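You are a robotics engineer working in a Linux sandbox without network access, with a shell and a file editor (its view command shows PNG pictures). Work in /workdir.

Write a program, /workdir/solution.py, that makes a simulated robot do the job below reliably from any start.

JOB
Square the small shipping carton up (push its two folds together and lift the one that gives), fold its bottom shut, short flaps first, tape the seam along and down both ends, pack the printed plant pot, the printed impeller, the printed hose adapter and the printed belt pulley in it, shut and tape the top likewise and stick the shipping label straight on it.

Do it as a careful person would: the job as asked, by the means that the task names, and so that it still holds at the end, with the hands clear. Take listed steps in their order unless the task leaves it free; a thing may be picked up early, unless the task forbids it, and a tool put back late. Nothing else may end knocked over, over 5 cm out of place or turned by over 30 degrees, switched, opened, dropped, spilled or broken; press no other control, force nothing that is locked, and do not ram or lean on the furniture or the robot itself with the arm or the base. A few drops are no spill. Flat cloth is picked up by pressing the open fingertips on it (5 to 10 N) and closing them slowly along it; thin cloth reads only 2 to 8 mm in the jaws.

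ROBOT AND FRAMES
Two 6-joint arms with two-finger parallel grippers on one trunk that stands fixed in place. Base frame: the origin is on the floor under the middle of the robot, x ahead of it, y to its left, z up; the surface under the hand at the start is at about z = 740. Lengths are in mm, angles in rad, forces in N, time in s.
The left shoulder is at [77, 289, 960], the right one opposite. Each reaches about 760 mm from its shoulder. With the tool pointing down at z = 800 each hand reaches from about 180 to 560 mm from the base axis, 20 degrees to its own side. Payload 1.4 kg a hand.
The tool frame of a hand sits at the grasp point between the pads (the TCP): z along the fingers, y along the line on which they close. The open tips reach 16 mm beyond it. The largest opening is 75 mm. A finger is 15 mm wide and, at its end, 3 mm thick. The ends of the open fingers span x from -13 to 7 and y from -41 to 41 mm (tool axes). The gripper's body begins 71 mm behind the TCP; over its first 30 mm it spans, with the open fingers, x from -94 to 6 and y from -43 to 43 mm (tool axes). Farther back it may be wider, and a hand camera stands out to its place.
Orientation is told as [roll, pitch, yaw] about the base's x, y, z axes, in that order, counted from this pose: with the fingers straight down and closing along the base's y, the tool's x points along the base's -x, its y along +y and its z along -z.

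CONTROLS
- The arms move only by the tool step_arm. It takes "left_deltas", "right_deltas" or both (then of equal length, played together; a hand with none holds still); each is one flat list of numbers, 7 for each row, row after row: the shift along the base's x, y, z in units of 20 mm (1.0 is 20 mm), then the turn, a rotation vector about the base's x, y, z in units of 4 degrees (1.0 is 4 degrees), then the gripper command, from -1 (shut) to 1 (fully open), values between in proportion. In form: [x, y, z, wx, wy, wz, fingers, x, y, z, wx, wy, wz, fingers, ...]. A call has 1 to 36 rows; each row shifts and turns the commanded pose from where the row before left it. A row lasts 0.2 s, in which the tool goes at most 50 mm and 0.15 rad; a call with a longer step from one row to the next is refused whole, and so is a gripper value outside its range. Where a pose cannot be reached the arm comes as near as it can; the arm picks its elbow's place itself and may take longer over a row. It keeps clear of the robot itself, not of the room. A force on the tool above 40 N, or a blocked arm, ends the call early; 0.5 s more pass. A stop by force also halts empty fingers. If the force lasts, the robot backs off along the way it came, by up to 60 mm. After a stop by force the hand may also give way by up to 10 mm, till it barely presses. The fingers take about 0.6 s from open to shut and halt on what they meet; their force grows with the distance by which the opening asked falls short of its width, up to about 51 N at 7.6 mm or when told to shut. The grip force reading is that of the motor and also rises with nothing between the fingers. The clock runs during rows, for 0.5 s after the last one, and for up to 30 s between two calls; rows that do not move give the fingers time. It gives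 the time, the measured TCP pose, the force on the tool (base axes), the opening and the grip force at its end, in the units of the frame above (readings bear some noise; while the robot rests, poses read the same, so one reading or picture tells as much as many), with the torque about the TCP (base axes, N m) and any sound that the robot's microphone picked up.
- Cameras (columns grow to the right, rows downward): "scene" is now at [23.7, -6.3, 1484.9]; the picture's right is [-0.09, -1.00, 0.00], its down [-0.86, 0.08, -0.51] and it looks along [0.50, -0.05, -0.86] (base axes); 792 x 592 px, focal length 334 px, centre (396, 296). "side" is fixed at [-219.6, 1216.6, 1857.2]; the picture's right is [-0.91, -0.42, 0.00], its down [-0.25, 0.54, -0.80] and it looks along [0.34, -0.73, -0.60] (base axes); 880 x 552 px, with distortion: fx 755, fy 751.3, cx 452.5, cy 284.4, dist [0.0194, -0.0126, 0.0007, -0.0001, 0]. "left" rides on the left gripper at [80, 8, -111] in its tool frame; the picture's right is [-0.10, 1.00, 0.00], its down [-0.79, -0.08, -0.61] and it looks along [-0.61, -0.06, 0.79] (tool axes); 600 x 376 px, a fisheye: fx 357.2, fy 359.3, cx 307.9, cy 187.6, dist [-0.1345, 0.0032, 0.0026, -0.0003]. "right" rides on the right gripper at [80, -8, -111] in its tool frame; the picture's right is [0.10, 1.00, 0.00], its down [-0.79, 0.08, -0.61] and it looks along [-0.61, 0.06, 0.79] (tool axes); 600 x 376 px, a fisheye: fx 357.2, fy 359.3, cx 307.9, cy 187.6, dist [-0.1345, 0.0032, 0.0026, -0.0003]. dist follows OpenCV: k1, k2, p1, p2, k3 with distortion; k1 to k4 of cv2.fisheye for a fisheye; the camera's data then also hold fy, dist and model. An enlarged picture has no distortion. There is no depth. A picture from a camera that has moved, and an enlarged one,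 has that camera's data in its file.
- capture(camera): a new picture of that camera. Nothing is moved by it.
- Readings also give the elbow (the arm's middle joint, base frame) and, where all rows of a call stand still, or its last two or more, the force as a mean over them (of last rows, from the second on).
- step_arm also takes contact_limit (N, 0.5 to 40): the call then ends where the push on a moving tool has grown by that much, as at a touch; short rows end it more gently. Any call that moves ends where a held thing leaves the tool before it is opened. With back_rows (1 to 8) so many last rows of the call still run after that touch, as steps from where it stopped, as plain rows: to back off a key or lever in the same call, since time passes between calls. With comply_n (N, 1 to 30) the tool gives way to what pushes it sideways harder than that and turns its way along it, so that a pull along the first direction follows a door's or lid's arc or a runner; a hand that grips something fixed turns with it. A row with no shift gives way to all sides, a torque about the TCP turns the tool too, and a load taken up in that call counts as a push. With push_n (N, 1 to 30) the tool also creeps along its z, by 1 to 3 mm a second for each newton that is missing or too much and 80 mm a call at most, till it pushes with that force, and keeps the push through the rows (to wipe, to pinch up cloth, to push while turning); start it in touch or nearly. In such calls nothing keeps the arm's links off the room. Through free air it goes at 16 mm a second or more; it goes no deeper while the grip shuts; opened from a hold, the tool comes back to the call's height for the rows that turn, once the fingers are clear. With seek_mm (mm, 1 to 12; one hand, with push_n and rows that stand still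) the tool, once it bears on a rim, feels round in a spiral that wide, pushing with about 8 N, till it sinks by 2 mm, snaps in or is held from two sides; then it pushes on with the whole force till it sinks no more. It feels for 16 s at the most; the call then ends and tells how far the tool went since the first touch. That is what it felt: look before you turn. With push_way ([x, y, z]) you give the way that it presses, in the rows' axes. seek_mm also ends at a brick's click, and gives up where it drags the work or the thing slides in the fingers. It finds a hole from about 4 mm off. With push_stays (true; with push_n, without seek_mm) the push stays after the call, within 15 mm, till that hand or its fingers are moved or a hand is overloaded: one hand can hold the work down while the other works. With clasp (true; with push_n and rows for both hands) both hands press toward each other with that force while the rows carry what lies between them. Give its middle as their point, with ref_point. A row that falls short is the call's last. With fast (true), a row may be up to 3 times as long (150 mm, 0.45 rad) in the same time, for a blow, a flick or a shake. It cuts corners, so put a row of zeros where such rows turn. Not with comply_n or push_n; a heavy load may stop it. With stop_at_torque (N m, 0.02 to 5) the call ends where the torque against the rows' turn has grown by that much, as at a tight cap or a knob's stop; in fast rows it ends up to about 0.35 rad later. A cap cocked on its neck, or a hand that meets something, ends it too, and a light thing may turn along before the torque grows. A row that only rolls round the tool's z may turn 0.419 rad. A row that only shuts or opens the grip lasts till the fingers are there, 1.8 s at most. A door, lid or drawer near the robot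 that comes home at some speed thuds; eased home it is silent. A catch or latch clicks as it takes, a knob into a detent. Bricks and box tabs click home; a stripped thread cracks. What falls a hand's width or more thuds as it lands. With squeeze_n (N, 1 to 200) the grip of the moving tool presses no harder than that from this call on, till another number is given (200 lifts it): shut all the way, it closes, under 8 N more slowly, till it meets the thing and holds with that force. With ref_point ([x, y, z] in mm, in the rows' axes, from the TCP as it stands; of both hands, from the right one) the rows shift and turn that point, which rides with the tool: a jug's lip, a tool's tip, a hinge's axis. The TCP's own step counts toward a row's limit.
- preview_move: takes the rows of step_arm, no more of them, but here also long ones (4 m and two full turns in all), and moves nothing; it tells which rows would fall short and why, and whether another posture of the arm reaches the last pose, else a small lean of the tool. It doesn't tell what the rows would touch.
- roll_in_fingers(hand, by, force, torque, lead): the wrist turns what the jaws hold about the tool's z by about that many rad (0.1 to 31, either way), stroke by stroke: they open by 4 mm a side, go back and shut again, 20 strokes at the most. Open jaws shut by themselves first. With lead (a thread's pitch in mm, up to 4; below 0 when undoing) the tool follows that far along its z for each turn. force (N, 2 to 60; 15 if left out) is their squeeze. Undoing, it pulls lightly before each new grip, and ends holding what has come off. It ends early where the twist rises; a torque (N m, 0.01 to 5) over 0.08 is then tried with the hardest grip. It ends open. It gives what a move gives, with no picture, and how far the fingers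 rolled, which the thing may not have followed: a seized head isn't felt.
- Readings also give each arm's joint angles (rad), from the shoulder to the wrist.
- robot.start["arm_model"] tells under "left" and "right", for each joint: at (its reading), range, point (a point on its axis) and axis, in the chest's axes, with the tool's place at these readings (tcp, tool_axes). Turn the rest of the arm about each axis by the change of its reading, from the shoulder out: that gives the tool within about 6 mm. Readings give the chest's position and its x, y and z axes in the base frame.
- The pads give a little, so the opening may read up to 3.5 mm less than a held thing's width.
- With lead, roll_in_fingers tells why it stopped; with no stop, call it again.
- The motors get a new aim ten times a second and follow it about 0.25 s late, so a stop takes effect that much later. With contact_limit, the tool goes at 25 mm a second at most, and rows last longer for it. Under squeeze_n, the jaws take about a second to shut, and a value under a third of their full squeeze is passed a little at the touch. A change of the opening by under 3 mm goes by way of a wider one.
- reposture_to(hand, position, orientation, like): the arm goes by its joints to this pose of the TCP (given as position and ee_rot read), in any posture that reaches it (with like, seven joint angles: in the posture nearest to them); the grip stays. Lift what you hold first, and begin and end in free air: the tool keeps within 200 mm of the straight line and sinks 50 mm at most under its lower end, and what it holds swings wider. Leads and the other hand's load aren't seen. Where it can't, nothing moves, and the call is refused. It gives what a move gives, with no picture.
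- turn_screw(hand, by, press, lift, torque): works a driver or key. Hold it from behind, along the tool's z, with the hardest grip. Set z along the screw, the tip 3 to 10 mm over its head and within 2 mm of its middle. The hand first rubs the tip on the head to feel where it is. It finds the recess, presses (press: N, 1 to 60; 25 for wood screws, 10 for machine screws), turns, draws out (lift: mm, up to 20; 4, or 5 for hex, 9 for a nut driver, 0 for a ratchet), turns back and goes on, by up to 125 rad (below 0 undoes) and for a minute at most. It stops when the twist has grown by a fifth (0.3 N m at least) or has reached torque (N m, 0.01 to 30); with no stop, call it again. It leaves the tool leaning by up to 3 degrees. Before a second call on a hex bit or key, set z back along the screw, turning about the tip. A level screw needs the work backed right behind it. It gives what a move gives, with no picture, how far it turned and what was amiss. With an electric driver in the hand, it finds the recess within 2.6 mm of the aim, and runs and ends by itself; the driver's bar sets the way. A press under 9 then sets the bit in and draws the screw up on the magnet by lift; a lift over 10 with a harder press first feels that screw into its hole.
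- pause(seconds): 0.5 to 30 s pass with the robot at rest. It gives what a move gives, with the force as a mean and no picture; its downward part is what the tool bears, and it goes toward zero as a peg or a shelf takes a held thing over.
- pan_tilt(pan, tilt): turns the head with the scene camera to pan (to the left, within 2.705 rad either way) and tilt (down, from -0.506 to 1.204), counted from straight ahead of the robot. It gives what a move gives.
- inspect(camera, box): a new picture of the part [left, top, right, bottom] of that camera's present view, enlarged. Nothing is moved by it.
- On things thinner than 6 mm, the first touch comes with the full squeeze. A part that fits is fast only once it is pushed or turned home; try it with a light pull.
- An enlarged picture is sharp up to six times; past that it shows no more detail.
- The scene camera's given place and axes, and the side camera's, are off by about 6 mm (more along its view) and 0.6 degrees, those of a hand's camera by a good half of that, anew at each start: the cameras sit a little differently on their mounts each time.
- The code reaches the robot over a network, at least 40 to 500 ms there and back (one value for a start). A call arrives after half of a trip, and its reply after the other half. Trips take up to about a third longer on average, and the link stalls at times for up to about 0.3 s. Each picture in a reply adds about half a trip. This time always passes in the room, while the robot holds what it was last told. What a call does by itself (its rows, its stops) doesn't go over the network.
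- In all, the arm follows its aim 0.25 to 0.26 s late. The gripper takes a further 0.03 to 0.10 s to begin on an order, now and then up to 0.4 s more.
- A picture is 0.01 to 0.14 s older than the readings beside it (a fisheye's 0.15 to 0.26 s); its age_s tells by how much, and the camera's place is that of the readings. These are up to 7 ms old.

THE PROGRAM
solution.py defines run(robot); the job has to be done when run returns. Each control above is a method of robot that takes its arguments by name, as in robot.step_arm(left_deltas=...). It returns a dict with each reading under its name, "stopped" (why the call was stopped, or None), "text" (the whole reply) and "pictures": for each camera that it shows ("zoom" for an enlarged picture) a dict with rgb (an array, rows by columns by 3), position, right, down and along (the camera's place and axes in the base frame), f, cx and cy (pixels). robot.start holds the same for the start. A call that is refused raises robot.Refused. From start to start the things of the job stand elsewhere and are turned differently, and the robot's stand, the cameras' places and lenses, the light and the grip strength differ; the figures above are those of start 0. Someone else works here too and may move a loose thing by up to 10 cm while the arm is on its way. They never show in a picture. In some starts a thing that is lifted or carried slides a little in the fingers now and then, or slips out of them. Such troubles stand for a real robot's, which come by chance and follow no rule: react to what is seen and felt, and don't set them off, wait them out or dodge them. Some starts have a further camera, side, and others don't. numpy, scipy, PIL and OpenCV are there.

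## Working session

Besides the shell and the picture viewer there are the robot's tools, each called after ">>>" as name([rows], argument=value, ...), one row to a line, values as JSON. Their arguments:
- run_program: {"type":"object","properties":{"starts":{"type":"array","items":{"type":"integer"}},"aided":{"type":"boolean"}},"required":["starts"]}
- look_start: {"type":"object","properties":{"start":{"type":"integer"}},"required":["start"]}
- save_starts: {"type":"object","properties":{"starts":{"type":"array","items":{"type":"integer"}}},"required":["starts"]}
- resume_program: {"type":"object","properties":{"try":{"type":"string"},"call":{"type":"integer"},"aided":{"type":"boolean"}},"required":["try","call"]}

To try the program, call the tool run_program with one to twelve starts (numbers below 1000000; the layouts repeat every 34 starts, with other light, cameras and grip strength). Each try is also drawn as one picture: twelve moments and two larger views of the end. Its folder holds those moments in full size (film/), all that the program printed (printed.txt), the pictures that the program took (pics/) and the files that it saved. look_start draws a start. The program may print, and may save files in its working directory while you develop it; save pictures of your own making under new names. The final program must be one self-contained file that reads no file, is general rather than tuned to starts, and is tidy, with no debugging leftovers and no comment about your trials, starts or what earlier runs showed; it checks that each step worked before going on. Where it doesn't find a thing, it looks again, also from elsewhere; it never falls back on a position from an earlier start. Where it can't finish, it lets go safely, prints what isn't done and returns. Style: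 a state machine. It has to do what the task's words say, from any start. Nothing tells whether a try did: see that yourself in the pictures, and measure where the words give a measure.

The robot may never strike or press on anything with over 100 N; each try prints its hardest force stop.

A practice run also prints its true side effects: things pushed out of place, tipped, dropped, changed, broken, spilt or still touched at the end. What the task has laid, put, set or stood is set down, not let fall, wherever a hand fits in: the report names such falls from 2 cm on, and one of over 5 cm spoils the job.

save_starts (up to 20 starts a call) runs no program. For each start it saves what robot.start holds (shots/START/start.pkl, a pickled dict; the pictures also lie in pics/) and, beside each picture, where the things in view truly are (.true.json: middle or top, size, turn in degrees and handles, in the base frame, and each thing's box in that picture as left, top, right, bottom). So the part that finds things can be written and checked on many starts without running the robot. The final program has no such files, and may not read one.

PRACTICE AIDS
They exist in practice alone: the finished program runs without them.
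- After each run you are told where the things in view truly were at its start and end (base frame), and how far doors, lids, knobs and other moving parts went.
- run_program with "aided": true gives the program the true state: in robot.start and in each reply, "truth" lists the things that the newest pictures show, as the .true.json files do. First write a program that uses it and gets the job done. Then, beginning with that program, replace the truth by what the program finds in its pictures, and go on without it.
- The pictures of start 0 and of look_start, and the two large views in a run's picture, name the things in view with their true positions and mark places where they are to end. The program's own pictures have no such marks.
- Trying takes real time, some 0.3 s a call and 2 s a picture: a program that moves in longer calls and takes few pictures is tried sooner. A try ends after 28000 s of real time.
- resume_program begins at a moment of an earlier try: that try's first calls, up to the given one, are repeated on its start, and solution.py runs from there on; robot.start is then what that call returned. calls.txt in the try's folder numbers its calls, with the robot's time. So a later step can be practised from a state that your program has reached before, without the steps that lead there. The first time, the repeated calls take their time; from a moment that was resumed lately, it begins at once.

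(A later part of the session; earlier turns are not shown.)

```bash
cd /workdir && cat src/30_arms.py
```

```text
# ---------------------------------------------------------------- the arms

LOWEST = vec(-2.583, -1.536, .035, -1.536, .035, -2.059)
HIGHEST = vec(3.019, 2.059, 3.054, 1.536, 3.107, 2.059)
STIFFNESS = vec(80, 80, 80, 10, 10, 10)                     # N m per rad
UPPER_ARM, FOREARM, FOREARM_BEND = 264.0, math.hypot(245, 60), math.atan2(60, 245)
DOWN = np.diag([-1.0, 1.0, -1.0])
REST = np.radians([0, -30, 100, 35, 90, 0])
TIP = 16.0
SHUT, WIDE = 0.0, 75.0


class Aim(namedtuple("Aim", "position axes loads opening", defaults=((), None))):
    """Where the tool is to be, the (force, point) pairs that it is to exert there, and how far its fingers open."""

    @property
    def tip(self):
        return self.position + TIP * self.axes[:, 2]

    def shifted(self, shift):
        return Aim(self.position + shift, self.axes, tuple((force, at + shift) for force, at in self.loads), self.opening)

    def back(self, distance):
        return self.free().shifted(-distance * self.axes[:, 2])

    def free(self):
        return self._replace(loads=())

    def pushing(self, force, at=None):
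        return self._replace(loads=self.loads + ((force, self.tip if at is None else at),))

    def opened(self, opening):
        return self._replace(opening=opening)


def fingertip(point, tool, opening=None):
    return Aim(point - TIP * tool[:, 2], tool, (), opening)


# What a hand carries, in the tool's frame: spheres round it, its weight and where that acts.
Burden = namedtuple("Burden", "spheres weight centre")


def joints(hand, aim):
    """The joint angles for an aim, and how far it lies inside the arm's reach, roughly in mm."""
    side, x, z = SIDE[hand], aim.axes[:, 0], aim.axes[:, 2]
    wrist = aim.position - 166.3 * z - 44 * x - (60, 300 * side, 960)
    swing = math.atan2(wrist[1], wrist[0])
    out = vec(math.cos(swing), math.sin(swing), 0)
    yaw = math.asin(max(-1.0, min(1.0, z[1] * out[0] - z[0] * out[1])))
    pitch = (math.atan2(-z[2], z @ out) + math.pi / 2) % (2 * math.pi) - math.pi / 2
    ahead, up = wrist @ out - 20 - 74 * math.cos(pitch), wrist[2] + 74 * math.sin(pitch)
    span = math.hypot(ahead, up)
    bend = math.acos(max(-1.0, min(1.0, (span ** 2 - UPPER_ARM ** 2 - FOREARM ** 2) / (2 * UPPER_ARM * FOREARM))))
    shoulder = math.atan2(ahead, up) - math.atan2(FOREARM * math.sin(bend), UPPER_ARM + FOREARM * math.cos(bend))
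    elbow = bend + FOREARM_BEND
    under = -math.sin(pitch) * out - math.cos(pitch) * Z
    roll = math.atan2(x @ cross(z, under), x @ under)
    q = vec(-side * swing, shoulder, elbow, pitch - shoulder - elbow + math.pi / 2, math.pi / 2 + side * yaw, -side * roll)
    return q, min(200 * min((q - LOWEST).min(), (HIGHEST - q).min()), UPPER_ARM + FOREARM - span)


def links(hand, q):
    """The tool's pose at joint angles, with a point on each joint's axis, those axes, and the forearm's start."""
    side = SIDE[hand]
    out = vec(math.cos(q[0]), -side * math.sin(q[0]), 0)
    left = vec(-out[1], out[0], 0)
    fore, pitch = q[1] + q[2] - math.pi / 2, q[1] + q[2] + q[3] - math.pi / 2
    base = vec(60, 300 * side, 960)
    shoulder = base + 20 * out
    elbow = shoulder + UPPER_ARM * (math.sin(q[1]) * out + math.cos(q[1]) * Z)
    forward, over = math.cos(fore) * out - math.sin(fore) * Z, math.sin(fore) * out + math.cos(fore) * Z
    knuckle = elbow + 245 * forward + 60 * over
    straight, up = math.cos(pitch) * out - math.sin(pitch) * Z, math.sin(pitch) * out + math.cos(pitch) * Z
    wrist = knuckle + 74 * straight
    yaw, roll = side * (q[4] - math.pi / 2), -side * q[5]
    z = math.cos(yaw) * straight + math.sin(yaw) * left
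    y = math.cos(yaw) * left - math.sin(yaw) * straight
    x, y = math.sin(roll) * y - math.cos(roll) * up, math.cos(roll) * y + math.sin(roll) * up
    tool = Aim(wrist + 166.3 * z + 44 * x, np.column_stack([x, y, z]))
    points, turns = vec(base, shoulder, elbow, knuckle, wrist, wrist), vec(-side * Z, left, left, left, side * up, -side * z)
    return tool, points, turns, elbow + 50 * forward + 60 * over


def hand_spheres(opening):
    fingers = [(x, side * (opening / 2 + y), z, r) for side in (1, -1) for x, y, z, r in
               ((-3, 0, 8, 8), (-12, 2, -12, 13), (-8, 8, -45, 15), (-40, 11, -42, 15), (-72, 12, -58, 17))]
    return np.vstack([beads((-44, 0, -166), (-44, 0, -105), 32, 3), beads((10, 0, -110), (62, 0, -112), 10, 4), [(80, 0, -113, 22)],
                      [(x, y, -86, 23) for x in (-75, -44, -12) for y in (-24, 24)], fingers])


def arm_spheres(hand, q, opening=SHUT, burden=None):
    """Spheres round an arm, from the shoulder out, its hand and what that carries."""
    tool, (_, shoulder, elbow, knuckle, wrist, _), turns, forearm = links(hand, q)
    share = np.arange(6)[:, None] / 5
    centres = np.vstack([shoulder + share[1:] * (elbow - shoulder), forearm + share * (knuckle - forearm),
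                         (knuckle + wrist) / 2, wrist, wrist + 50 * SIDE[hand] * turns[4]])
    held = HAND_SPHERES[round(opening / 5)]
    held = held.copy() if burden is None else np.vstack([held, burden.spheres])
    held[:, :3] = tool.position + held[:, :3] @ tool.axes.T
    return np.vstack([np.column_stack([centres, ARM_RADII]), held])


ARM_RADII = vec([36, 36, 36, 40, 42] + [38] * 6 + [40, 33, 34])
HAND_SPHERES = [hand_spheres(opening) for opening in range(0, 80, 5)]


def command_for(hand, aim, burden=None):
    """The pose to command so that the soft joints, giving way to the loads, bring the tool to the aim."""
    loads = aim.loads + (((burden.weight * Z, aim.position + aim.axes @ burden.centre),) if burden else ())
    if not loads:
        return aim
    q = joints(hand, aim)[0]
    nominal, points, turns, _ = links(hand, q)
    torques = sum((np.cross(at - points, force) * turns).sum(1) for force, at in loads) / 1000
    bent = links(hand, q + torques / STIFFNESS)[0]
    return Aim(aim.position + bent.position - nominal.position, bent.axes)


def find_route(start, goal, room, wanted=28):
    """Joint angles that lead from start to goal, by two growing trees; room(q) is the clearance there."""
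    ends = [(q, room(q) - 3) for q in (start, goal)]

    def is_free(a, b):
        count = math.ceil(np.abs(b - a).max() / .045) + 1
        for share in sorted(np.linspace(0, 1, count), key=lambda s: abs(s - .5)):
            q = a + share * (b - a)
            if room(q) < min(wanted, *(spare + 60 * np.abs(q - end).max() for end, spare in ends)):
                return False
        return True

    if is_free(start, goal):
        return [goal]
    random = np.random.default_rng(1)
    trees = [[[start]], [[goal]]]
    for attempt in range(1500):
        grown, other = trees[attempt % 2], trees[1 - attempt % 2]
        target = start + random.random() * (goal - start) + random.normal(size=6) * .6 * min(1.5, .4 + attempt / 100) - vec(0, .3, 0, 0, 0, 0)
        target = np.clip(target, LOWEST + vec(1.2, .4, .5, .1, .3, .05), HIGHEST - vec(1.6, .3, .4, .1, .3, .05))
        branch = min(grown, key=lambda path: norm(path[-1] - target))
        target = branch[-1] + (target - branch[-1]) * min(1, .7 / norm(target - branch[-1]))
        if not is_free(branch[-1], target):
            continue
        grown.append(branch + [target])
        meeting = min(other, key=lambda path: norm(path[-1] - target))
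        if is_free(target, meeting[-1]):
            path = (grown[-1] + meeting[::-1])[::1 if attempt % 2 == 0 else -1]
            short = [start]
            while len(path) > 1:
                path = path[next(i for i in range(len(path) - 1, 0, -1) if i == 1 or is_free(path[0], path[i])):]
                short.append(path[0])
            return short[1:]
    return None


class Arms:
    """Moves the two arms and keeps track of what they were last told."""

    def __init__(self, robot):
        self.robot = robot
        self.reading = robot.start
        self.burden = dict.fromkeys(HANDS)
        self.opening = {hand: self.width(hand) for hand in HANDS}
        self.aim = {hand: self.pose(hand) for hand in HANDS}
        self.command = dict(self.aim)
        self.sounds = []

    def pose(self, hand):
        return Aim(vec(self.reading[hand + "_position"]), Rotation.from_euler("xyz", self.reading[hand + "_ee_rot"]).as_matrix() @ DOWN)

    def width(self, hand):
        return float(self.reading[hand + "_gripper_width"])

    def spheres(self, hand):
        return arm_spheres(hand, joints(hand, self.pose(hand))[0], max(0, min(WIDE, self.width(hand))), self.burden[hand])

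    def note(self, reply):
        self.reading = reply
        self.sounds += [line for line in reply["text"].splitlines() if line.startswith("heard")]

    def pause(self, seconds):
        self.note(self.robot.pause(seconds=seconds))

    def move(self, speed=25, turn=7, squeeze=None, **ways):
        """Plays aims (one or a list for each hand) together, at so many mm and degrees a row at the most."""
        ways = {hand: way if isinstance(way, list) else [way] for hand, way in ways.items()}
        rows = {hand: [] for hand in ways}
        for aims in zip(*ways.values()):
            deltas = {}
            for hand, aim in zip(ways, aims):
                before, after = self.command[hand], command_for(hand, aim, self.burden[hand])
                deltas[hand] = (after.position - before.position, turn_between(before.axes, after.axes))
                self.aim[hand], self.command[hand] = aim, after
                self.opening[hand] = self.opening[hand] if aim.opening is None else aim.opening
            count = max(1, *(math.ceil(max(norm(shift) / speed, norm(angle) / turn)) for shift, angle in deltas.values()))
            for hand, (shift, angle) in deltas.items():
                rows[hand] += [[*shift / count / 20, *angle / count / 4, self.opening[hand] / WIDE * 2 - 1]] * count
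        options = {"squeeze_n": squeeze} if squeeze else {}
        for first in range(0, len(next(iter(rows.values()))), 36):
            try:
                self.note(self.robot.step_arm(**{hand + "_deltas": [float(v) for row in rows[hand][first:first + 36] for v in row]
                                                 for hand in ways}, **options))
                fault = self.reading["stopped"] or ("out of reach" in self.reading["text"] and "a pose was out of reach")
            except self.robot.Refused as refusal:
                fault = str(refusal)
            if fault:
                for hand in ways:
                    self.aim[hand] = self.command[hand] = self.pose(hand)
                raise Trouble(f"the move ended early: {fault}")

    def fingers(self, hand, opening, squeeze=200):
        """Opens or shuts the fingers and gives their width."""
        self.move(squeeze=squeeze, **{hand: self.aim[hand].opened(opening)})
        return self.width(hand)

    def beyond(self, hand, aim, point=None):
        """How far a point that rides with the tool, by default its tip, is from where the aim puts it."""
        point, pose = aim.tip if point is None else point, self.pose(hand)
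        return pose.position + pose.axes @ aim.axes.T @ (point - aim.position) - point

    def touch(self, most=30, **feelers):
        """Feels along a way from an aim, for each hand (aim, way[, point]), till the tool bears on something.

        The command leads by 10 mm, and a tool that does not follow it is in touch. Gives how far along the way that is.
        """
        depths = dict.fromkeys(feelers, 0.0)
        for _ in range(8):
            self.move(6, **{hand: aim.free().shifted((depths[hand] + 10) * way) for hand, (aim, way, *_) in feelers.items()})
            found = {hand: self.beyond(hand, aim, *point) @ way for hand, (aim, way, *point) in feelers.items()}
            if all(abs(found[hand] - depths[hand]) < 2.5 for hand in feelers):
                return found
            if max(found.values()) > most:
                break
            depths = found
        raise Trouble("nothing was felt where it should be")

    def settle(self, hand):
        """Takes out what the tool, in free air, has come to rest off its aim."""
        aim = self.aim[hand]
        error = aim.position - self.pose(hand).position
        if norm(error) > 2:
            self.move(**{hand: aim.shifted(.8 * error)})

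    def travel(self, obstacles, speed=36, **goals):
        """Brings hands to their aims through free air, round the obstacles and each other."""
        here = {hand: joints(hand, self.pose(hand))[0] for hand in HANDS}
        ways = {}
        for hand, goal in goals.items():
            q, spare = joints(hand, goal)
            if spare < 0:
                raise Trouble(f"the {hand} hand cannot reach {goal.position.round()}")
            other = OTHER[hand]
            beside = arm_spheres(other, here[other], self.opening[other], self.burden[other])

            def room(angles):
                spheres = arm_spheres(hand, angles, WIDE if goal.opening else self.opening[hand], self.burden[hand])
                wrist = spheres[12]
                return min(clearance(spheres, obstacles + TRUNK), separation(spheres, beside) - 20,
                           math.hypot(wrist[0] - 60, wrist[1] - 300 * SIDE[hand]) - 70 if wrist[0] > 0 else -1)

            route = find_route(np.clip(here[hand], LOWEST, HIGHEST), q, room)
            if route is None:
                raise Trouble(f"no way found for the {hand} arm")
            ways[hand], here[hand] = self.spread(hand, [here[hand]] + route, speed), q
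        if len(ways) == 2:
            count = max(map(len, ways.values()))
            both = {hand: way + way[-1:] * (count - len(way)) for hand, way in ways.items()}
            shapes = [[arm_spheres(hand, q, WIDE, self.burden[hand]) for q in both[hand]] for hand in HANDS]
            turns = [both] if min(map(separation, *shapes)) > 50 else [{hand: way} for hand, way in ways.items()]
        else:
            turns = [ways]
        for together in turns:
            self.move(48, 8.4, **{hand: [links(hand, q)[0].opened(goals[hand].opening) for q in way[:-1]] + [goals[hand]]
                                  for hand, way in together.items()})

    @staticmethod
    def spread(hand, route, speed):
        """One set of joint angles a row along a route, slower at its corners and ends."""
        rows = []
        for a, b in zip(route, route[1:]):
            poses = [links(hand, q)[0] for q in np.linspace(a, b, 9)]
            count = 8 * max(max(norm(p.position - o.position) / speed, norm(turn_between(o.axes, p.axes)) / (speed / 4.7))
                            for o, p in zip(poses, poses[1:]))
            pace = np.r_[.5, np.ones(max(0, math.ceil(count - 1))), .5]
            rows += [a + share * (b - a) for share in np.cumsum(pace) / pace.sum()]
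        return rows


def rest_aim(hand):
    return links(hand, REST)[0]
```

```bash
cd /workdir && cat src/40_poses.py src/50_plan.py
```

```text
# ---------------------------------------------------------------- the poses of each manoeuvre

SQUARE_ON, ASLANT = 90.0, 135.0           # the seam's heading for two-handed work, and for taping
SPREAD = 12                               # how far the short top flaps stand out for packing


def outward(hand, point):
    """The level direction from a shoulder to a point."""
    return unit(level(point - (60, 300 * SIDE[hand], 0)))


def from_above(hand, point, tilt, roll=0, opening=None):
    """The fingertips at a point, with the tool leaning away from its shoulder."""
    way = outward(hand, point)
    return fingertip(point, axes(leaning(way, tilt), -way) @ rot(Z, roll), opening)


def drag_aim(hand, flat, height):
    point = flat.at(70 if hand == "left" else -190, 0, height)
    return from_above(hand, point, float(np.clip((norm(level(point - (60, 300 * SIDE[hand], 0))) - 330) / 6, 5, 45)), 0, SHUT)


def pin_aim(flat, across, height):
    """The left fingertips, which slip in between the near flaps and hold the lower one down."""
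    way = heading(flat.yaw - 107)
    return fingertip(flat.at(-20, across, height), axes(leaning(way, 33), cross(Z, way)), SHUT)


def hold_aim(flat, height):
    """The right fingertips on the far flaps, opposite the left ones."""
    return from_above("right", flat.at(-10, 92, height), 30, 0, SHUT)


def fold_aim(flat, angle, radius=150, height=3):
    """The right fingertips on the fold that gives, with the end wall raised to an angle."""
    lean = .3 + .25 * float(np.clip((angle - 60) / 40, 0, 1))
    tool = axes(.1 * flat.across + lean * flat.along - (1.02 - .4 * lean) * Z, -flat.across)
    return fingertip(flat.at(-112 - radius * cos(angle), -30, height + radius * sin(angle)), tool, SHUT)


# A quarter turn about the seam's direction, near side up. The carton swings between two fingertips, so they take it
# level with its centre of gravity and on the near side of that. From the middle of the walls, as the carton is before:
# how far it reaches down and away from the robot, and where the fingertips go (away, up).
Quarter = namedtuple("Quarter", "below beyond axle dips slants")
STAND_UP = Quarter(FLANK, TUBE, (-39, -2), (45, 100), (52, 52))
LAY_DOWN = Quarter(TUBE, FLANK, (-54, -6), (42, 100), (56, 52))
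SET_UPRIGHT = Quarter(FLANK, WALL / 2 + 3, (-41, -2), (45, 108), (52, 48))

# The ways in which the carton with the taped bottom can be: the box that it fills, and the turn that it needs next.
Posture = namedtuple("Posture", "low high quarter")
POSTURES = {"upside down": Posture((-END, -FLANK, 0), (END, FLANK, UPSIDE_DOWN), LAY_DOWN),
            "lying": Posture((-END, -WALL / 2 - 4, 0), (END, TUBE, 2 * FLANK), SET_UPRIGHT),
            "backwards": Posture((-END, -TUBE, 0), (END, WALL / 2 + 4, 2 * FLANK), STAND_UP),
            "open": Posture((-END, -FLANK, 0), (END, FLANK, UPRIGHT + FLAP), None)}


def clasp_aim(hand, carton, quarter, share, lift=0, gap=0, force=0):
    """The shut fingertips on an end wall, part of the way through a quarter turn."""
    inward, turn = -SIDE[hand] * carton.along, rot(carton.along, 90 * share)
    dip, slant = (np.interp(share, (0, 1), ends) for ends in (quarter.dips, quarter.slants))
    tool = axes(cos(slant) * leaning(carton.across, 90 - dip) + sin(slant) * inward, inward)
    height = quarter.beyond * sin(90 * share) + quarter.below * cos(90 * share) + lift
    point = carton.at(SIDE[hand] * (END + gap), 0, height) + turn @ (quarter.axle[0] * carton.across + quarter.axle[1] * Z)
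    return fingertip(point, tool, SHUT).pushing(force * inward)


def slide_aim(hand, carton, height):
    """The shut fingertips on the squared carton's upper side, to slide it about."""
    return from_above(hand, carton.at(SIDE[hand] * 88, 0, height), 32, 0, SHUT)


def short_flap_aim(hand, carton, top, angle, gap=0, force=0, radius=50):
    out = SIDE[hand] * carton.along
    up_the_flap, off_the_flap = cos(angle) * Z - sin(angle) * out, cos(angle) * out + sin(angle) * Z
    point = carton.at(SIDE[hand] * 108.5, 0, top - 8) + radius * up_the_flap + (6 + gap) * off_the_flap
    tilt = float(np.interp(angle, (0, 75, 115, 165), (50, 25, 25, 8)))
    return fingertip(point, axes(leaning(-out, tilt), out), SHUT).pushing(-force * off_the_flap)


def spread_aim(hand, carton, angle, gap=0, force=0, radius=55):
    """The shut fingertips inside a short top flap, which is folded out by an angle."""
    out = SIDE[hand] * carton.along
    up_the_flap, onto_the_flap = cos(angle) * Z + sin(angle) * out, cos(angle) * out - sin(angle) * Z
    point = carton.at(SIDE[hand] * 108.5, 0, UPRIGHT - 8) + radius * up_the_flap - (6 + gap) * onto_the_flap
    return fingertip(point, axes(leaning(carton.across, 12), -carton.across), SHUT).pushing(force * onto_the_flap)


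def pinch_aim(carton, top, angle=0, lift=0, down=0, opening=None):
    """The left fingers round the end of the far long flap, which is folded in by an angle."""
    t, n = carton.along, carton.across
    up_the_flap = cos(angle) * Z - sin(angle) * n
    tool = axes(-sin(62) * t - cos(62) * up_the_flap, cos(62) * t - sin(62) * up_the_flap)
    aim = Aim(carton.at(80, 74.5, top - 4 + lift) + 50 * up_the_flap, tool, (), opening)
    return aim.pushing(-down * Z, carton.at(30))


def near_flap_aim(carton, top, angle, gap=0, force=0):
    n = carton.across
    up_the_flap, off_the_flap = cos(angle) * Z + sin(angle) * n, sin(angle) * Z - cos(angle) * n
    point = carton.at(-35, -74.5, top - 4) + np.interp(angle, (30, 70), (52, 58)) * up_the_flap + (4 + gap) * off_the_flap
    return fingertip(point, axes(leaning(n, 55 - angle / 3) + .25 * carton.along, -n), SHUT).pushing(-force * off_the_flap)


def straddle_aim(carton, top, angle=90, gap=0, force=0):
    """The left fingertips, one over each long flap; the far flap is folded in by an angle."""
    n = carton.across
    up_the_flap, off_the_flap = cos(angle) * Z - sin(angle) * n, sin(angle) * Z + cos(angle) * n
    point = carton.at(70, 74.5, top - 4) + 46 * up_the_flap + (5 + gap) * off_the_flap
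    return fingertip(point - 31 * n, axes(leaning(-carton.along, 27), -Z), 60).pushing(-force * off_the_flap, point)


def steady_aim(carton, top, force=0):
    """The left fingertips on the top beside the seam, clear of the tape gun at the left end."""
    way = heading(carton.yaw - 220)
    return fingertip(carton.at(18, 30, top), axes(leaning(way, 55), -way) @ rot(Z, -10), SHUT).pushing(-force * Z)


# A grip on the tape gun's handle: the tool's pose in the gun's frame. The gun is fetched by the plain one and
# works by the reversed one, with the hand's camera towards the roll.
PLAIN_GRIP = Aim(vec(-80, -17, -4), DOWN)
REVERSED_GRIP = Aim(vec(-42, -17, -4), axes(leaning(X, 10), X))


def gun_grip_aim(gun, grip, lift=0, opening=None):
    return Aim(gun.put(grip.position + (GUN_HALF + lift) * Z), gun.axes @ grip.axes, (), opening)


def gun_burden(grip):
    spheres = np.column_stack([(GUN_SPHERES[:, :3] - grip.position) @ grip.axes, GUN_SPHERES[:, 3]])
    return Burden(spheres, 5.0, (vec(25, -5, -3) - grip.position) @ grip.axes)


def roller_aim(carton, grip, along, height, pitch, force=np.zeros(3), across=0):
    """The hand's pose that puts the roller's axis square across the seam; at pitch 0 the gun points straight down."""
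    t = carton.along
    x, y = leaning(-t, pitch), -leaning(t, 90 - pitch)
    gun = np.column_stack([x, y, cross(x, y)])
    point = carton.at(along, across, height)
    return Aim(point + gun @ (grip.position - ROLLER), gun @ grip.axes).pushing(force, point)


def part_aim(part, spot, way, tilt, height=0, opening=None):
    """The fingers round a part, the tool leaning along a way with its camera trailing."""
    return Aim(spot.at(0, 0, height + part.grip + TIP * cos(tilt)), axes(leaning(way, tilt), -way), (), opening)


def part_burden(part, tilt):
    radius, height = part_size(part)
    down = vec(sin(tilt), 0, cos(tilt))
    return Burden(np.r_[down * (part.grip + TIP * cos(tilt) - height / 2), radius + 3][None], 0, np.zeros(3))


TILTS = (8, 20, 35, 47)                   # at more than the last, the hand's camera would meet the table

# Where each part goes in the carton, how far the tool leans so that the hand fits in, where the hand enters, and at
# what height it moves aside. The places are a little too far out: the hand then nudges the carton, and so is at its wall.
Slot = namedtuple("Slot", "along across tilt entry height")
SLOTS = {IMPELLER: Slot(-84, 24, 40, -60, 26), PULLEY: Slot(84, -24, 40, 61, 26),
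         ADAPTER: Slot(33, 25, 14, 25, 42), POT: Slot(-26, -25, 11, -19, 52)}
FLOOR = 7.0


def slot_aim(part, carton, along, across, height):
    spot = Spot(*carton.at(along, across)[:2], 0)
    return part_aim(part, spot, -SIDE[part.hand] * carton.along, SLOTS[part].tilt, FLOOR + height)


def label_aim(label, height, skew, tilt, depth=13, opening=None):
    """The left fingers above and below the label's free end, at an angle to its length; the label dips by the tilt."""
    way = heading(label.yaw + 180 + skew)
    tool = rot(label.across, tilt) @ axes(way, cross(Z, way))
    return fingertip(label.at(LABEL_LENGTH / 2, 0, height) + depth * way, tool, opening)


def label_burden(skew):
    return Burden(np.r_[rot(Y, -skew) @ vec(0, 0, 45), 50][None], 0, np.zeros(3))


def smoothing_aim(label, along, height, force=0):
    """The right fingertips on the label's middle line."""
    way = heading(label.yaw - 50)
    return fingertip(label.at(along, 0, height), axes(leaning(way, 35), -way), SHUT).pushing(-force * Z)


# ---------------------------------------------------------------- where to work

class Sweep:
    """The room that some poses take up, with the carton's or the gun's own, and how near they come to the arms' limits."""

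    def __init__(self, poses, *clouds):
        self.reach, spheres = 999, []
        for hand, aim, *burden in poses:
            q, spare = joints(hand, aim)
            self.reach = min(self.reach, spare)
            spheres.append(arm_spheres(hand, q, aim.opening or SHUT, *burden))
        self.spheres = np.vstack(spheres + list(clouds))

    def cost(self, obstacles, room=22, trunk_room=14):
        return shortfall(self.reach, 35) + shortfall(clearance(self.spheres, TRUNK), trunk_room) + shortfall(clearance(self.spheres, obstacles), room)


def shortfall(value, wanted):
    return max(0, wanted - value) ** 2


def cheapest(cost, candidates):
    costs = [cost(candidate) for candidate in candidates]
    return candidates[int(np.argmin(costs))], min(costs)


def squaring_sweep(flat):
    poses = [("left", pin_aim(flat, -140, 0))] + [("right", fold_aim(flat, angle)) for angle in (30, 90, 135)]
    poses += [("right", fold_aim(flat, 0, 163)), ("right", hold_aim(flat, 5))] + [(hand, clasp_aim(hand, flat, STAND_UP, 0, 0, 20)) for hand in HANDS]
    leaning_wall = [cloud(flat, (END + rise, -TUBE, rise), (END + rise, TUBE, rise)) for rise in (25, 50, 75, 105)]
    return Sweep(poses, cloud(flat, FLAT_LOW, FLAT_HIGH), *leaning_wall)


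def square_on_sweep(carton):
    poses = [("left", pinch_aim(carton, top, opening=50).back(back)) for top in (UPRIGHT, UPSIDE_DOWN) for back in (0, 60)]
    for hand in HANDS:
        poses += [(hand, clasp_aim(hand, carton, quarter, share, lift, gap)) for quarter in (STAND_UP, LAY_DOWN, SET_UPRIGHT)
                  for share, lift, gap in ((0, 0, 22), (.4, 15, 0), (1, 15, 0), (1, 0, 22))]
        poses += [(hand, short_flap_aim(hand, carton, UPSIDE_DOWN, angle)) for angle in (0, 160)]
    return Sweep(poses, cloud(carton, (-END, -TUBE, 0), (END, TUBE, 2 * FLANK)))


def taping_sweep(carton):
    poses = [(hand, slide_aim(hand, carton, UPSIDE_DOWN + 30)) for hand in HANDS]
    for top in (UPRIGHT, UPSIDE_DOWN):
        poses += [("left", pinch_aim(carton, top, 66)), ("left", straddle_aim(carton, top, 90, 80)), ("left", steady_aim(carton, top))]
        poses += [("right", roller_aim(carton, REVERSED_GRIP, along, top + up, pitch), gun_burden(REVERSED_GRIP))
                  for along, up, pitch in ((-145, -50, -15), (-135, 20, -15), (98, 7, 15), (124, -50, 52), (150, 40, 40))]
    return Sweep(poses, cloud(carton, (-END, -FLANK, 0), (END, FLANK, UPSIDE_DOWN)))


def gun_sweep(gun, grips):
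    poses = [("right", gun_grip_aim(gun, grip, lift, 56)) for grip in grips for lift in (0, 70)]
    return Sweep(poses, gun.put(GUN_SPHERES + vec(0, 0, GUN_HALF, 0)))


def part_sweep(hand, part, spot, way, tilt):
    aim = part_aim(part, spot, way, tilt, opening=WIDE)
    return Sweep([(hand, aim), (hand, aim.shifted(70 * Z))])


def best_grasp(hand, part, spot, tilts, obstacles):
    """The way and tilt for picking up a part, and what they cost."""
    natural = azimuth(outward(hand, spot.origin))

    def cost(choice):
        return part_sweep(hand, part, spot, heading(natural + choice[0]), choice[1]).cost(obstacles, 16, 30) + (choice[0] / 20) ** 2 + choice[1] / 5

    (turn, tilt), least = cheapest(cost, [(turn, tilt) for turn in range(-105, 106, 15) for tilt in tilts])
    return heading(natural + turn), tilt, least


def best_label_grip(label, obstacles):
    """The angle to the label's length and the tilt at which the left hand takes it best."""
    def cost(choice):
        grip = label_aim(label, LABEL_HEIGHT, *choice, opening=36)
        poses = [("left", aim) for aim in (grip, grip.back(40), grip.shifted(70 * label.along + 60 * Z))]
        return Sweep(poses).cost(obstacles, 10, 30) + (choice[0] / 3) ** 2 + (choice[1] / 2) ** 2

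    return cheapest(cost, [(skew, tilt) for skew in range(-50, 51, 5) for tilt in (10, 20, 30, 40, 50)])[0]


class Plan:
    """Spots for squaring the carton, for two-handed work, for taping, and for laying the gun down in between."""

    def __init__(self, scene):
        self.scene = scene
        self.fixed = scene.fixed_boxes()
        self.parts = [part_box(part, spot) for part, spot in scene.parts.items()]
        home = gun_boxes(scene.gun)
        self.square_on = self.station(square_on_sweep, SQUARE_ON, Spot(425, 0, 0), FLANK + 15, self.fixed + home)
        self.taping = self.station(taping_sweep, ASLANT, Spot(450, -80, 0), 130, self.fixed)
        self.squaring = self.station(squaring_sweep, SQUARE_ON, scene.carton, 135, self.fixed + home)
        if self.squaring_cost(scene.carton) < self.squaring_cost(self.squaring) + 60:
            self.squaring = scene.carton
        self.later = np.vstack([square_on_sweep(self.square_on).spheres, taping_sweep(self.taping).spheres])
        self.parking = self.parking_spot()

    def inland(self, point):
        """How far a point lies behind the table's front edge."""
        return (point - self.scene.bench.origin) @ self.scene.bench.along

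    def in_the_way(self, spheres, room=14):
        return sum(120 for box in self.parts if clearance(spheres, [box]) < room)

    def station_cost(self, sweep_of, spot, inland, obstacles):
        sweep = sweep_of(spot)
        return sweep.cost(obstacles) + self.in_the_way(sweep.spheres) + 3 * shortfall(self.inland(spot.origin), inland)

    def squaring_cost(self, flat):
        return self.station_cost(squaring_sweep, flat, 135, self.fixed + gun_boxes(self.scene.gun)) + shortfall(8, abs(wrap(flat.yaw - SQUARE_ON)))

    def station(self, sweep_of, yaw, liked, inland, obstacles):
        def cost(spot):
            return self.station_cost(sweep_of, spot, inland, obstacles) + (spot.off(liked)[0] / 12) ** 2

        best = cheapest(cost, [Spot(x, y, yaw) for x in range(390, 520, 30) for y in range(-180, 121, 40)])[0]
        return cheapest(cost, [Spot(best.x + x, best.y + y, yaw) for x in range(-20, 21, 8) for y in (-20, 0, 20)])[0]

    def parking_cost(self, gun):
        if min(self.inland(gun.at(along)) for along in (-130, 130)) < 25 or clearance(gun.put(GUN_SPHERES + vec(0, 0, GUN_HALF, 0)), self.fixed) < 5:
            return 1e6
        sweep = gun_sweep(gun, (PLAIN_GRIP, REVERSED_GRIP))
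        carton = Box(self.taping, (-END, -FLANK, 0), (END, FLANK, UPSIDE_DOWN))
        return sweep.cost(self.fixed + [carton]) + self.in_the_way(sweep.spheres, 28) + shortfall(clearance(self.later, gun_boxes(gun)), 22)

    def parking_spot(self):
        spots = [Spot(x, y, yaw) for x in range(260, 621, 45) for y in range(-540, -259, 45) for yaw in (*range(-130, -50, 15), *range(45, 125, 15))]
        best = cheapest(self.parking_cost, spots)[0]
        return cheapest(self.parking_cost, [Spot(best.x + x, best.y + y, best.yaw + yaw) for x in range(-24, 25, 12)
                                            for y in range(-24, 25, 12) for yaw in (-7, 0, 7)])[0]

    def busy(self):
        """Spheres for all the room that the work will need."""
        flat = self.scene.carton
        dragged = [cloud(flat.towards(self.squaring, share), FLAT_LOW, FLAT_HIGH) for share in np.linspace(0, 1, 6)]
        turned = [cloud(self.square_on.towards(self.taping, share), (-END, -FLANK, 0), (END, FLANK, 10)) for share in (.3, .6)]
        return np.vstack([self.later, squaring_sweep(self.squaring).spheres, *dragged, *turned,
                          gun_sweep(self.parking, (PLAIN_GRIP, REVERSED_GRIP)).spheres, gun_sweep(self.scene.gun, (PLAIN_GRIP,)).spheres])

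    def part_cost(self, part, spot, busy):
        """How badly a part at a spot hinders the work, or is out of reach when its turn comes."""
        others = [part_box(other, at) for other, at in self.scene.parts.items() if other != part]
        carton = Box(self.square_on, (-END - 35, -FLANK, 0), (END + 35, FLANK, UPSIDE_DOWN))
        grasp = best_grasp(part.hand, part, spot, (SLOTS[part].tilt,), self.fixed + others + gun_boxes(self.parking) + [carton])[2]
        return grasp + 4 * shortfall(clearance(busy, [part_box(part, spot)]), 16)

    def better_spot(self, part):
        """The hand that should move a part before the work begins, and to which spot; that is None where it can stay."""
        busy, spot, bench = self.busy(), self.scene.parts[part], self.scene.bench
        present = self.part_cost(part, spot, busy)
        if present < 200:
            return part.hand, None
        now = self.scene.boxes(without=part)
        grasps = {hand: best_grasp(hand, part, spot, TILTS, now) for hand in HANDS}
        hand = min(HANDS, key=lambda side: grasps[side][2] + 400 * (side != part.hand))
        spots = [Spot(*bench.at(ahead, right)[:2], 0) for ahead in range(42, 400, 28) for right in range(20, 960, 28)]
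        spots = [s for s in spots if clearance(np.r_[s.at(0, 0, 20), 27][None], now) > 22
                 and all(190 < norm(level(s.origin - (60, 300 * SIDE[side], 0))) < (560 if side == part.hand else 645) for side in (hand, part.hand))]
        spots = sorted(spots, key=lambda s: 4 * shortfall(clearance(busy, [part_box(part, s)]), 25) + s.off(spot)[0] / 10)[:25]
        if not spots:
            return hand, None
        best, cost = cheapest(lambda s: self.part_cost(part, s, busy) + best_grasp(hand, part, s, grasps[hand][1:2], now)[2] + s.off(spot)[0] / 10, spots)
        return hand, best if cost < present - 40 else None


class Scene:
    """Where the things are, as last seen or left."""

    def __init__(self):
        self.bench = self.board = self.feeder = self.gun = self.carton = None
        self.carton_size = (FLAT_LOW, FLAT_HIGH)
        self.parts = {}

    def fixed_boxes(self, without=None):
        boxes = room_boxes(self.bench) if self.bench else []
        boxes += [board_box(self.board)] if self.board else []
        return boxes + ([Box(self.feeder, (-59, -60, 0), (83, 60, 76))] if self.feeder and without != "feeder" else [])

    def boxes(self, without=None):
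        boxes = self.fixed_boxes(without) + [part_box(part, spot) for part, spot in self.parts.items() if part != without]
        boxes += gun_boxes(self.gun) if self.gun and without != "gun" else []
        return boxes + ([Box(self.carton, *self.carton_size)] if self.carton and without != "carton" else [])
```

```bash
cd /workdir; ./lg 060 | grep -v "tou |\|reach_roun" | tail -50; cat lg
```

```text
resumed /workdir/runs/059_start0/snap_207_spread_flaps.pkl 0.8 spread_flaps
== spread_flaps call 207
   > fit_carton #208 392,3,84 [2.2 0.3] q0.99 | C 469,-5,792 y-96.0 t90 bt=0 lt=0 rt=1
#209 459s spread_fla:474 tra |l 397,85,961 e-3,2,1 F8,-4,3 w0.0
#210 462s spread_fla:474 tra |r 385,-80,960 e1,-3,0 F2,1,1 w0.0
#211 464s spread_fla:475 spr |l 399,83,899 e-2,0,4 F4,-2,2 w0.0 |r 385,-79,896 e1,-1,1 F0,-1,3 w0.0
#212 468s spread_fla:476 spr |l 403,132,889 e-4,-6,1 F-3,-1,2 w0.0 |r 380,-127,888 e1,6,0 F-5,2,2 w0.0
#214 475s spread_fla:478 spr |l 400,97,961 e-2,2,1 F-4,4,-2 w0.0 |r 384,-90,959 e2,-1,-1 F-5,-5,-4 w0.0
#215 478s spread_fla:480 tra |l 392,300,1221 e-2,0,1 F1,-2,-1 w0.0 |r 397,-300,1217 e3,0,-3 F3,0,5 w0.0
== pack call 215
   > fit_carton #216 394,9,84 [-1.5  0.2] q0.97 | C 470,1,792 y-96.0 t90 bt=0 lt=-8 rt=-6
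   > refine_part #219 impeller 405,292,0 from 401,232,0 | 394,295,753 y124.0 t0
#220 487s pick:156 tra |l 390,302,1217 e-4,2,-3 F0,-1,-3 w75.0
   > refine_part #224 impeller 402,296,0 from 397,295,0 | 394,295,753 y124.0 t0
   > refine_part #230 impeller 399,299,0 from 400,296,0 | 394,295,753 y124.0 t0
#233 502s pick:160 fin |l 406,307,749 e-2,0,2 F-1,-1,0 w51.5
#234 504s pick:161 pic |l 402,308,814 e-5,1,-3 F2,1,-2 w51.5
#235 511s pack:493 tra |l 386,-58,952 e1,3,2 F-6,5,-2 w51.5
#236 512s pack:494 set |l 385,-60,949 e0,4,0 F-1,2,0 w51.5
#237 517s pack:495 pac |l 408,-83,776 e-1,4,0 F-5,5,1 w51.5
#238 517s set_down:171 set |l 408,-83,769 e-1,4,1 F-2,1,1 w51.5
#241 520s set_down:173 set |l 412,-87,766 e4,0,0 F0,-1,-1 w51.5
#242 521s set_down:175 fin |l 409,-85,764 e0,2,-1 F2,-1,0 w63.5
   > parts [('plan', '387,366,764', 0), ('impe', '421,-62,763', 3), ('hose', '292,-328,759', 0), ('belt', '286,-426,751', 0)] C 483,-3,792 y-94.0 t90 bb=90 bt=0 bw=90 fb=90 ft=
#244 525s pack:499 pac |l 384,-59,944 e-2,2,-6 F0,1,-3 w63.5
#245 529s pack:500 tra |l 391,303,1222 e-2,3,2 F2,-2,4 w63.5
== pack call 245
   > fit_carton #246 406,3,86 [5.9 0.3] q0.95 | C 483,-3,792 y-94.0 t90 bt=0 lt=-8 rt=-6
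   > refine_part #249 belt pulley 289,-426,0 from 287,-426,0 | 286,-426,751 y-105.0 t0
   > refine_part #256 belt pulley 299,-435,0 from 286,-426,0 | 286,-426,751 y-105.0 t0
#259 546s pick:160 fin |r 305,-443,737 e3,1,-3 F-4,0,2 w42.0
#260 548s pick:161 pic |r 304,-442,805 e-1,1,-4 F0,-1,-2 w42.0
#261 555s pack:493 tra |r 418,71,950 e3,-2,-3 F-2,-2,1 w42.0
#262 556s pack:494 set |r 416,74,952 e4,-1,-4 F1,0,0 w42.0
#263 561s pack:495 pac |r 390,97,780 e2,-1,1 F6,2,0 w42.0
#264 561s set_down:171 set |r 390,97,772 e2,-1,1 F-5,-5,3 w42.0
#268 565s set_down:173 set |r 393,100,751 e5,1,0 F1,1,-1 w42.0
#269 566s set_down:175 fin |r 392,98,750 e4,0,-2 F0,0,0 w54.0
   > parts [('plan', '387,366,764', 0), ('impe', '414,-49,762', 2), ('hose', '292,-328,759', 0), ('belt', '385,83,760', 2)] C 477,12,792 y-92.0 t90 bb=90 bt=0 bw=90 fb=90 ft=
#271 571s pack:499 pac |r 416,72,946 e2,-1,-7 F-4,-2,-3 w54.0
#272 574s pack:500 tra |r 397,-298,1217 e3,2,-3 F0,3,-1 w54.0
== pack call 272
   > fit_carton #273 400,15,88 [-4.9  0.3] q0.95 | C 477,12,792 y-92.0 t90 bt=0 lt=-8 rt=-6
   > refine_part #276 hose adapter 289,-327,0 from 289,-328,0 | 292,-328,759 y-133.0 t0
   > refine_part #283 hose adapter 291,-325,0 from 287,-327,0 | 292,-328,759 y-133.0 t0
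#286 591s pick:160 fin |r 294,-327,744 e1,-1,-4 F-1,0,1 w49.2
#287 592s pick:161 pic |r 295,-326,811 e1,1,-4 F0,-1,-3 w49.2
== EXC  File "solution.py", line 1980, in lstep
<run_path>.Trouble: the right hand cannot reach [397.  40. 969.]

#!/bin/bash
# lg run_number [start] [from pattern]
for d in /workdir/runs/$1_*${2}; do echo "=== $d"; grep -v '^  File\|^    \s*[~^a-zJ]' $d/log.txt | sed -n "/${3:-.}/,\$p" | cut -c1-190; done
```

```bash
cd /workdir && ls -t dev | head -40; cat dev/lib.py | head -40; cat dev/ed.py
```

```text
harness.py
s_q.py
s_steady.py
s_lab.py
s_slot.py
ed.py
t1.py
t2.py
tp.py
p1.py
maps.py
lib.py
tv.py
post.py
col.py
ortho.py
plate.py
e8.py
l1.py
s_far2.py
survey.py
tab.py
prev2.py
prev.py
lib0.py
s_far.py
e8base.py
e7.py
s_pinch.py
e6.py
e5.py
e4.py
dry.py
e3.py
s_clasp.py
s_gun.py
e2.py
e1.py
t_kin.py
kin0.py
import sys,glob,json,time,os,pickle
exec(compile(''.join(open(f).read() for f in sorted(glob.glob('/workdir/src/*.py'))),'src','exec'))
np.set_printoptions(precision=1,suppress=True,linewidth=170,legacy='1.25') if np.__version__>='2' else np.set_printoptions(precision=1,suppress=True,linewidth=170)
def load(f):
    f=f[:-4] if f.endswith('.png') else f
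    p={k:(np.array(v) if isinstance(v,list) else v) for k,v in json.load(open(f+'.json')).items()}
    p['rgb']=cv2.imread(f+'.png')[...,::-1]; return p
def draw(v,bodies,im=None):
    im=np.clip(v.rgb[...,::-1]*1.3,0,255).astype(np.uint8).copy() if im is None else im
    for b in bodies: cv2.polylines(im,[cv2.convexHull((v.pixels(b)*16).astype(np.int32))],True,(255,255,0),1,cv2.LINE_AA,4)
    return im
import re,sys
def sub(f,old,new,count=1):
    p='/workdir/src/'+f.replace('.py','')+'.py'; s=open(p).read()
    assert s.count(old)>=1,(f,old[:60])
    assert count!=1 or s.count(old)==1,(f,'multiple',old[:60])
    open(p,'w').write(s.replace(old,new))
def fn(f,name,new):
    """replace a function or method by name"""
    p='/workdir/src/'+f.replace('.py','')+'.py'; s=open(p).read()
    m=re.search(r'^( *)def '+name+r'\(',s,re.M); ind=m.group(1)
    e=re.compile(r'\n+(?= {0,%d}[^ \n])'%len(ind)).search(s,s.index('\n',m.end()))
    end=e.start() if e else len(s.rstrip('\n'))
    open(p,'w').write(s[:m.start()]+new.strip('\n')+s[end:])
```

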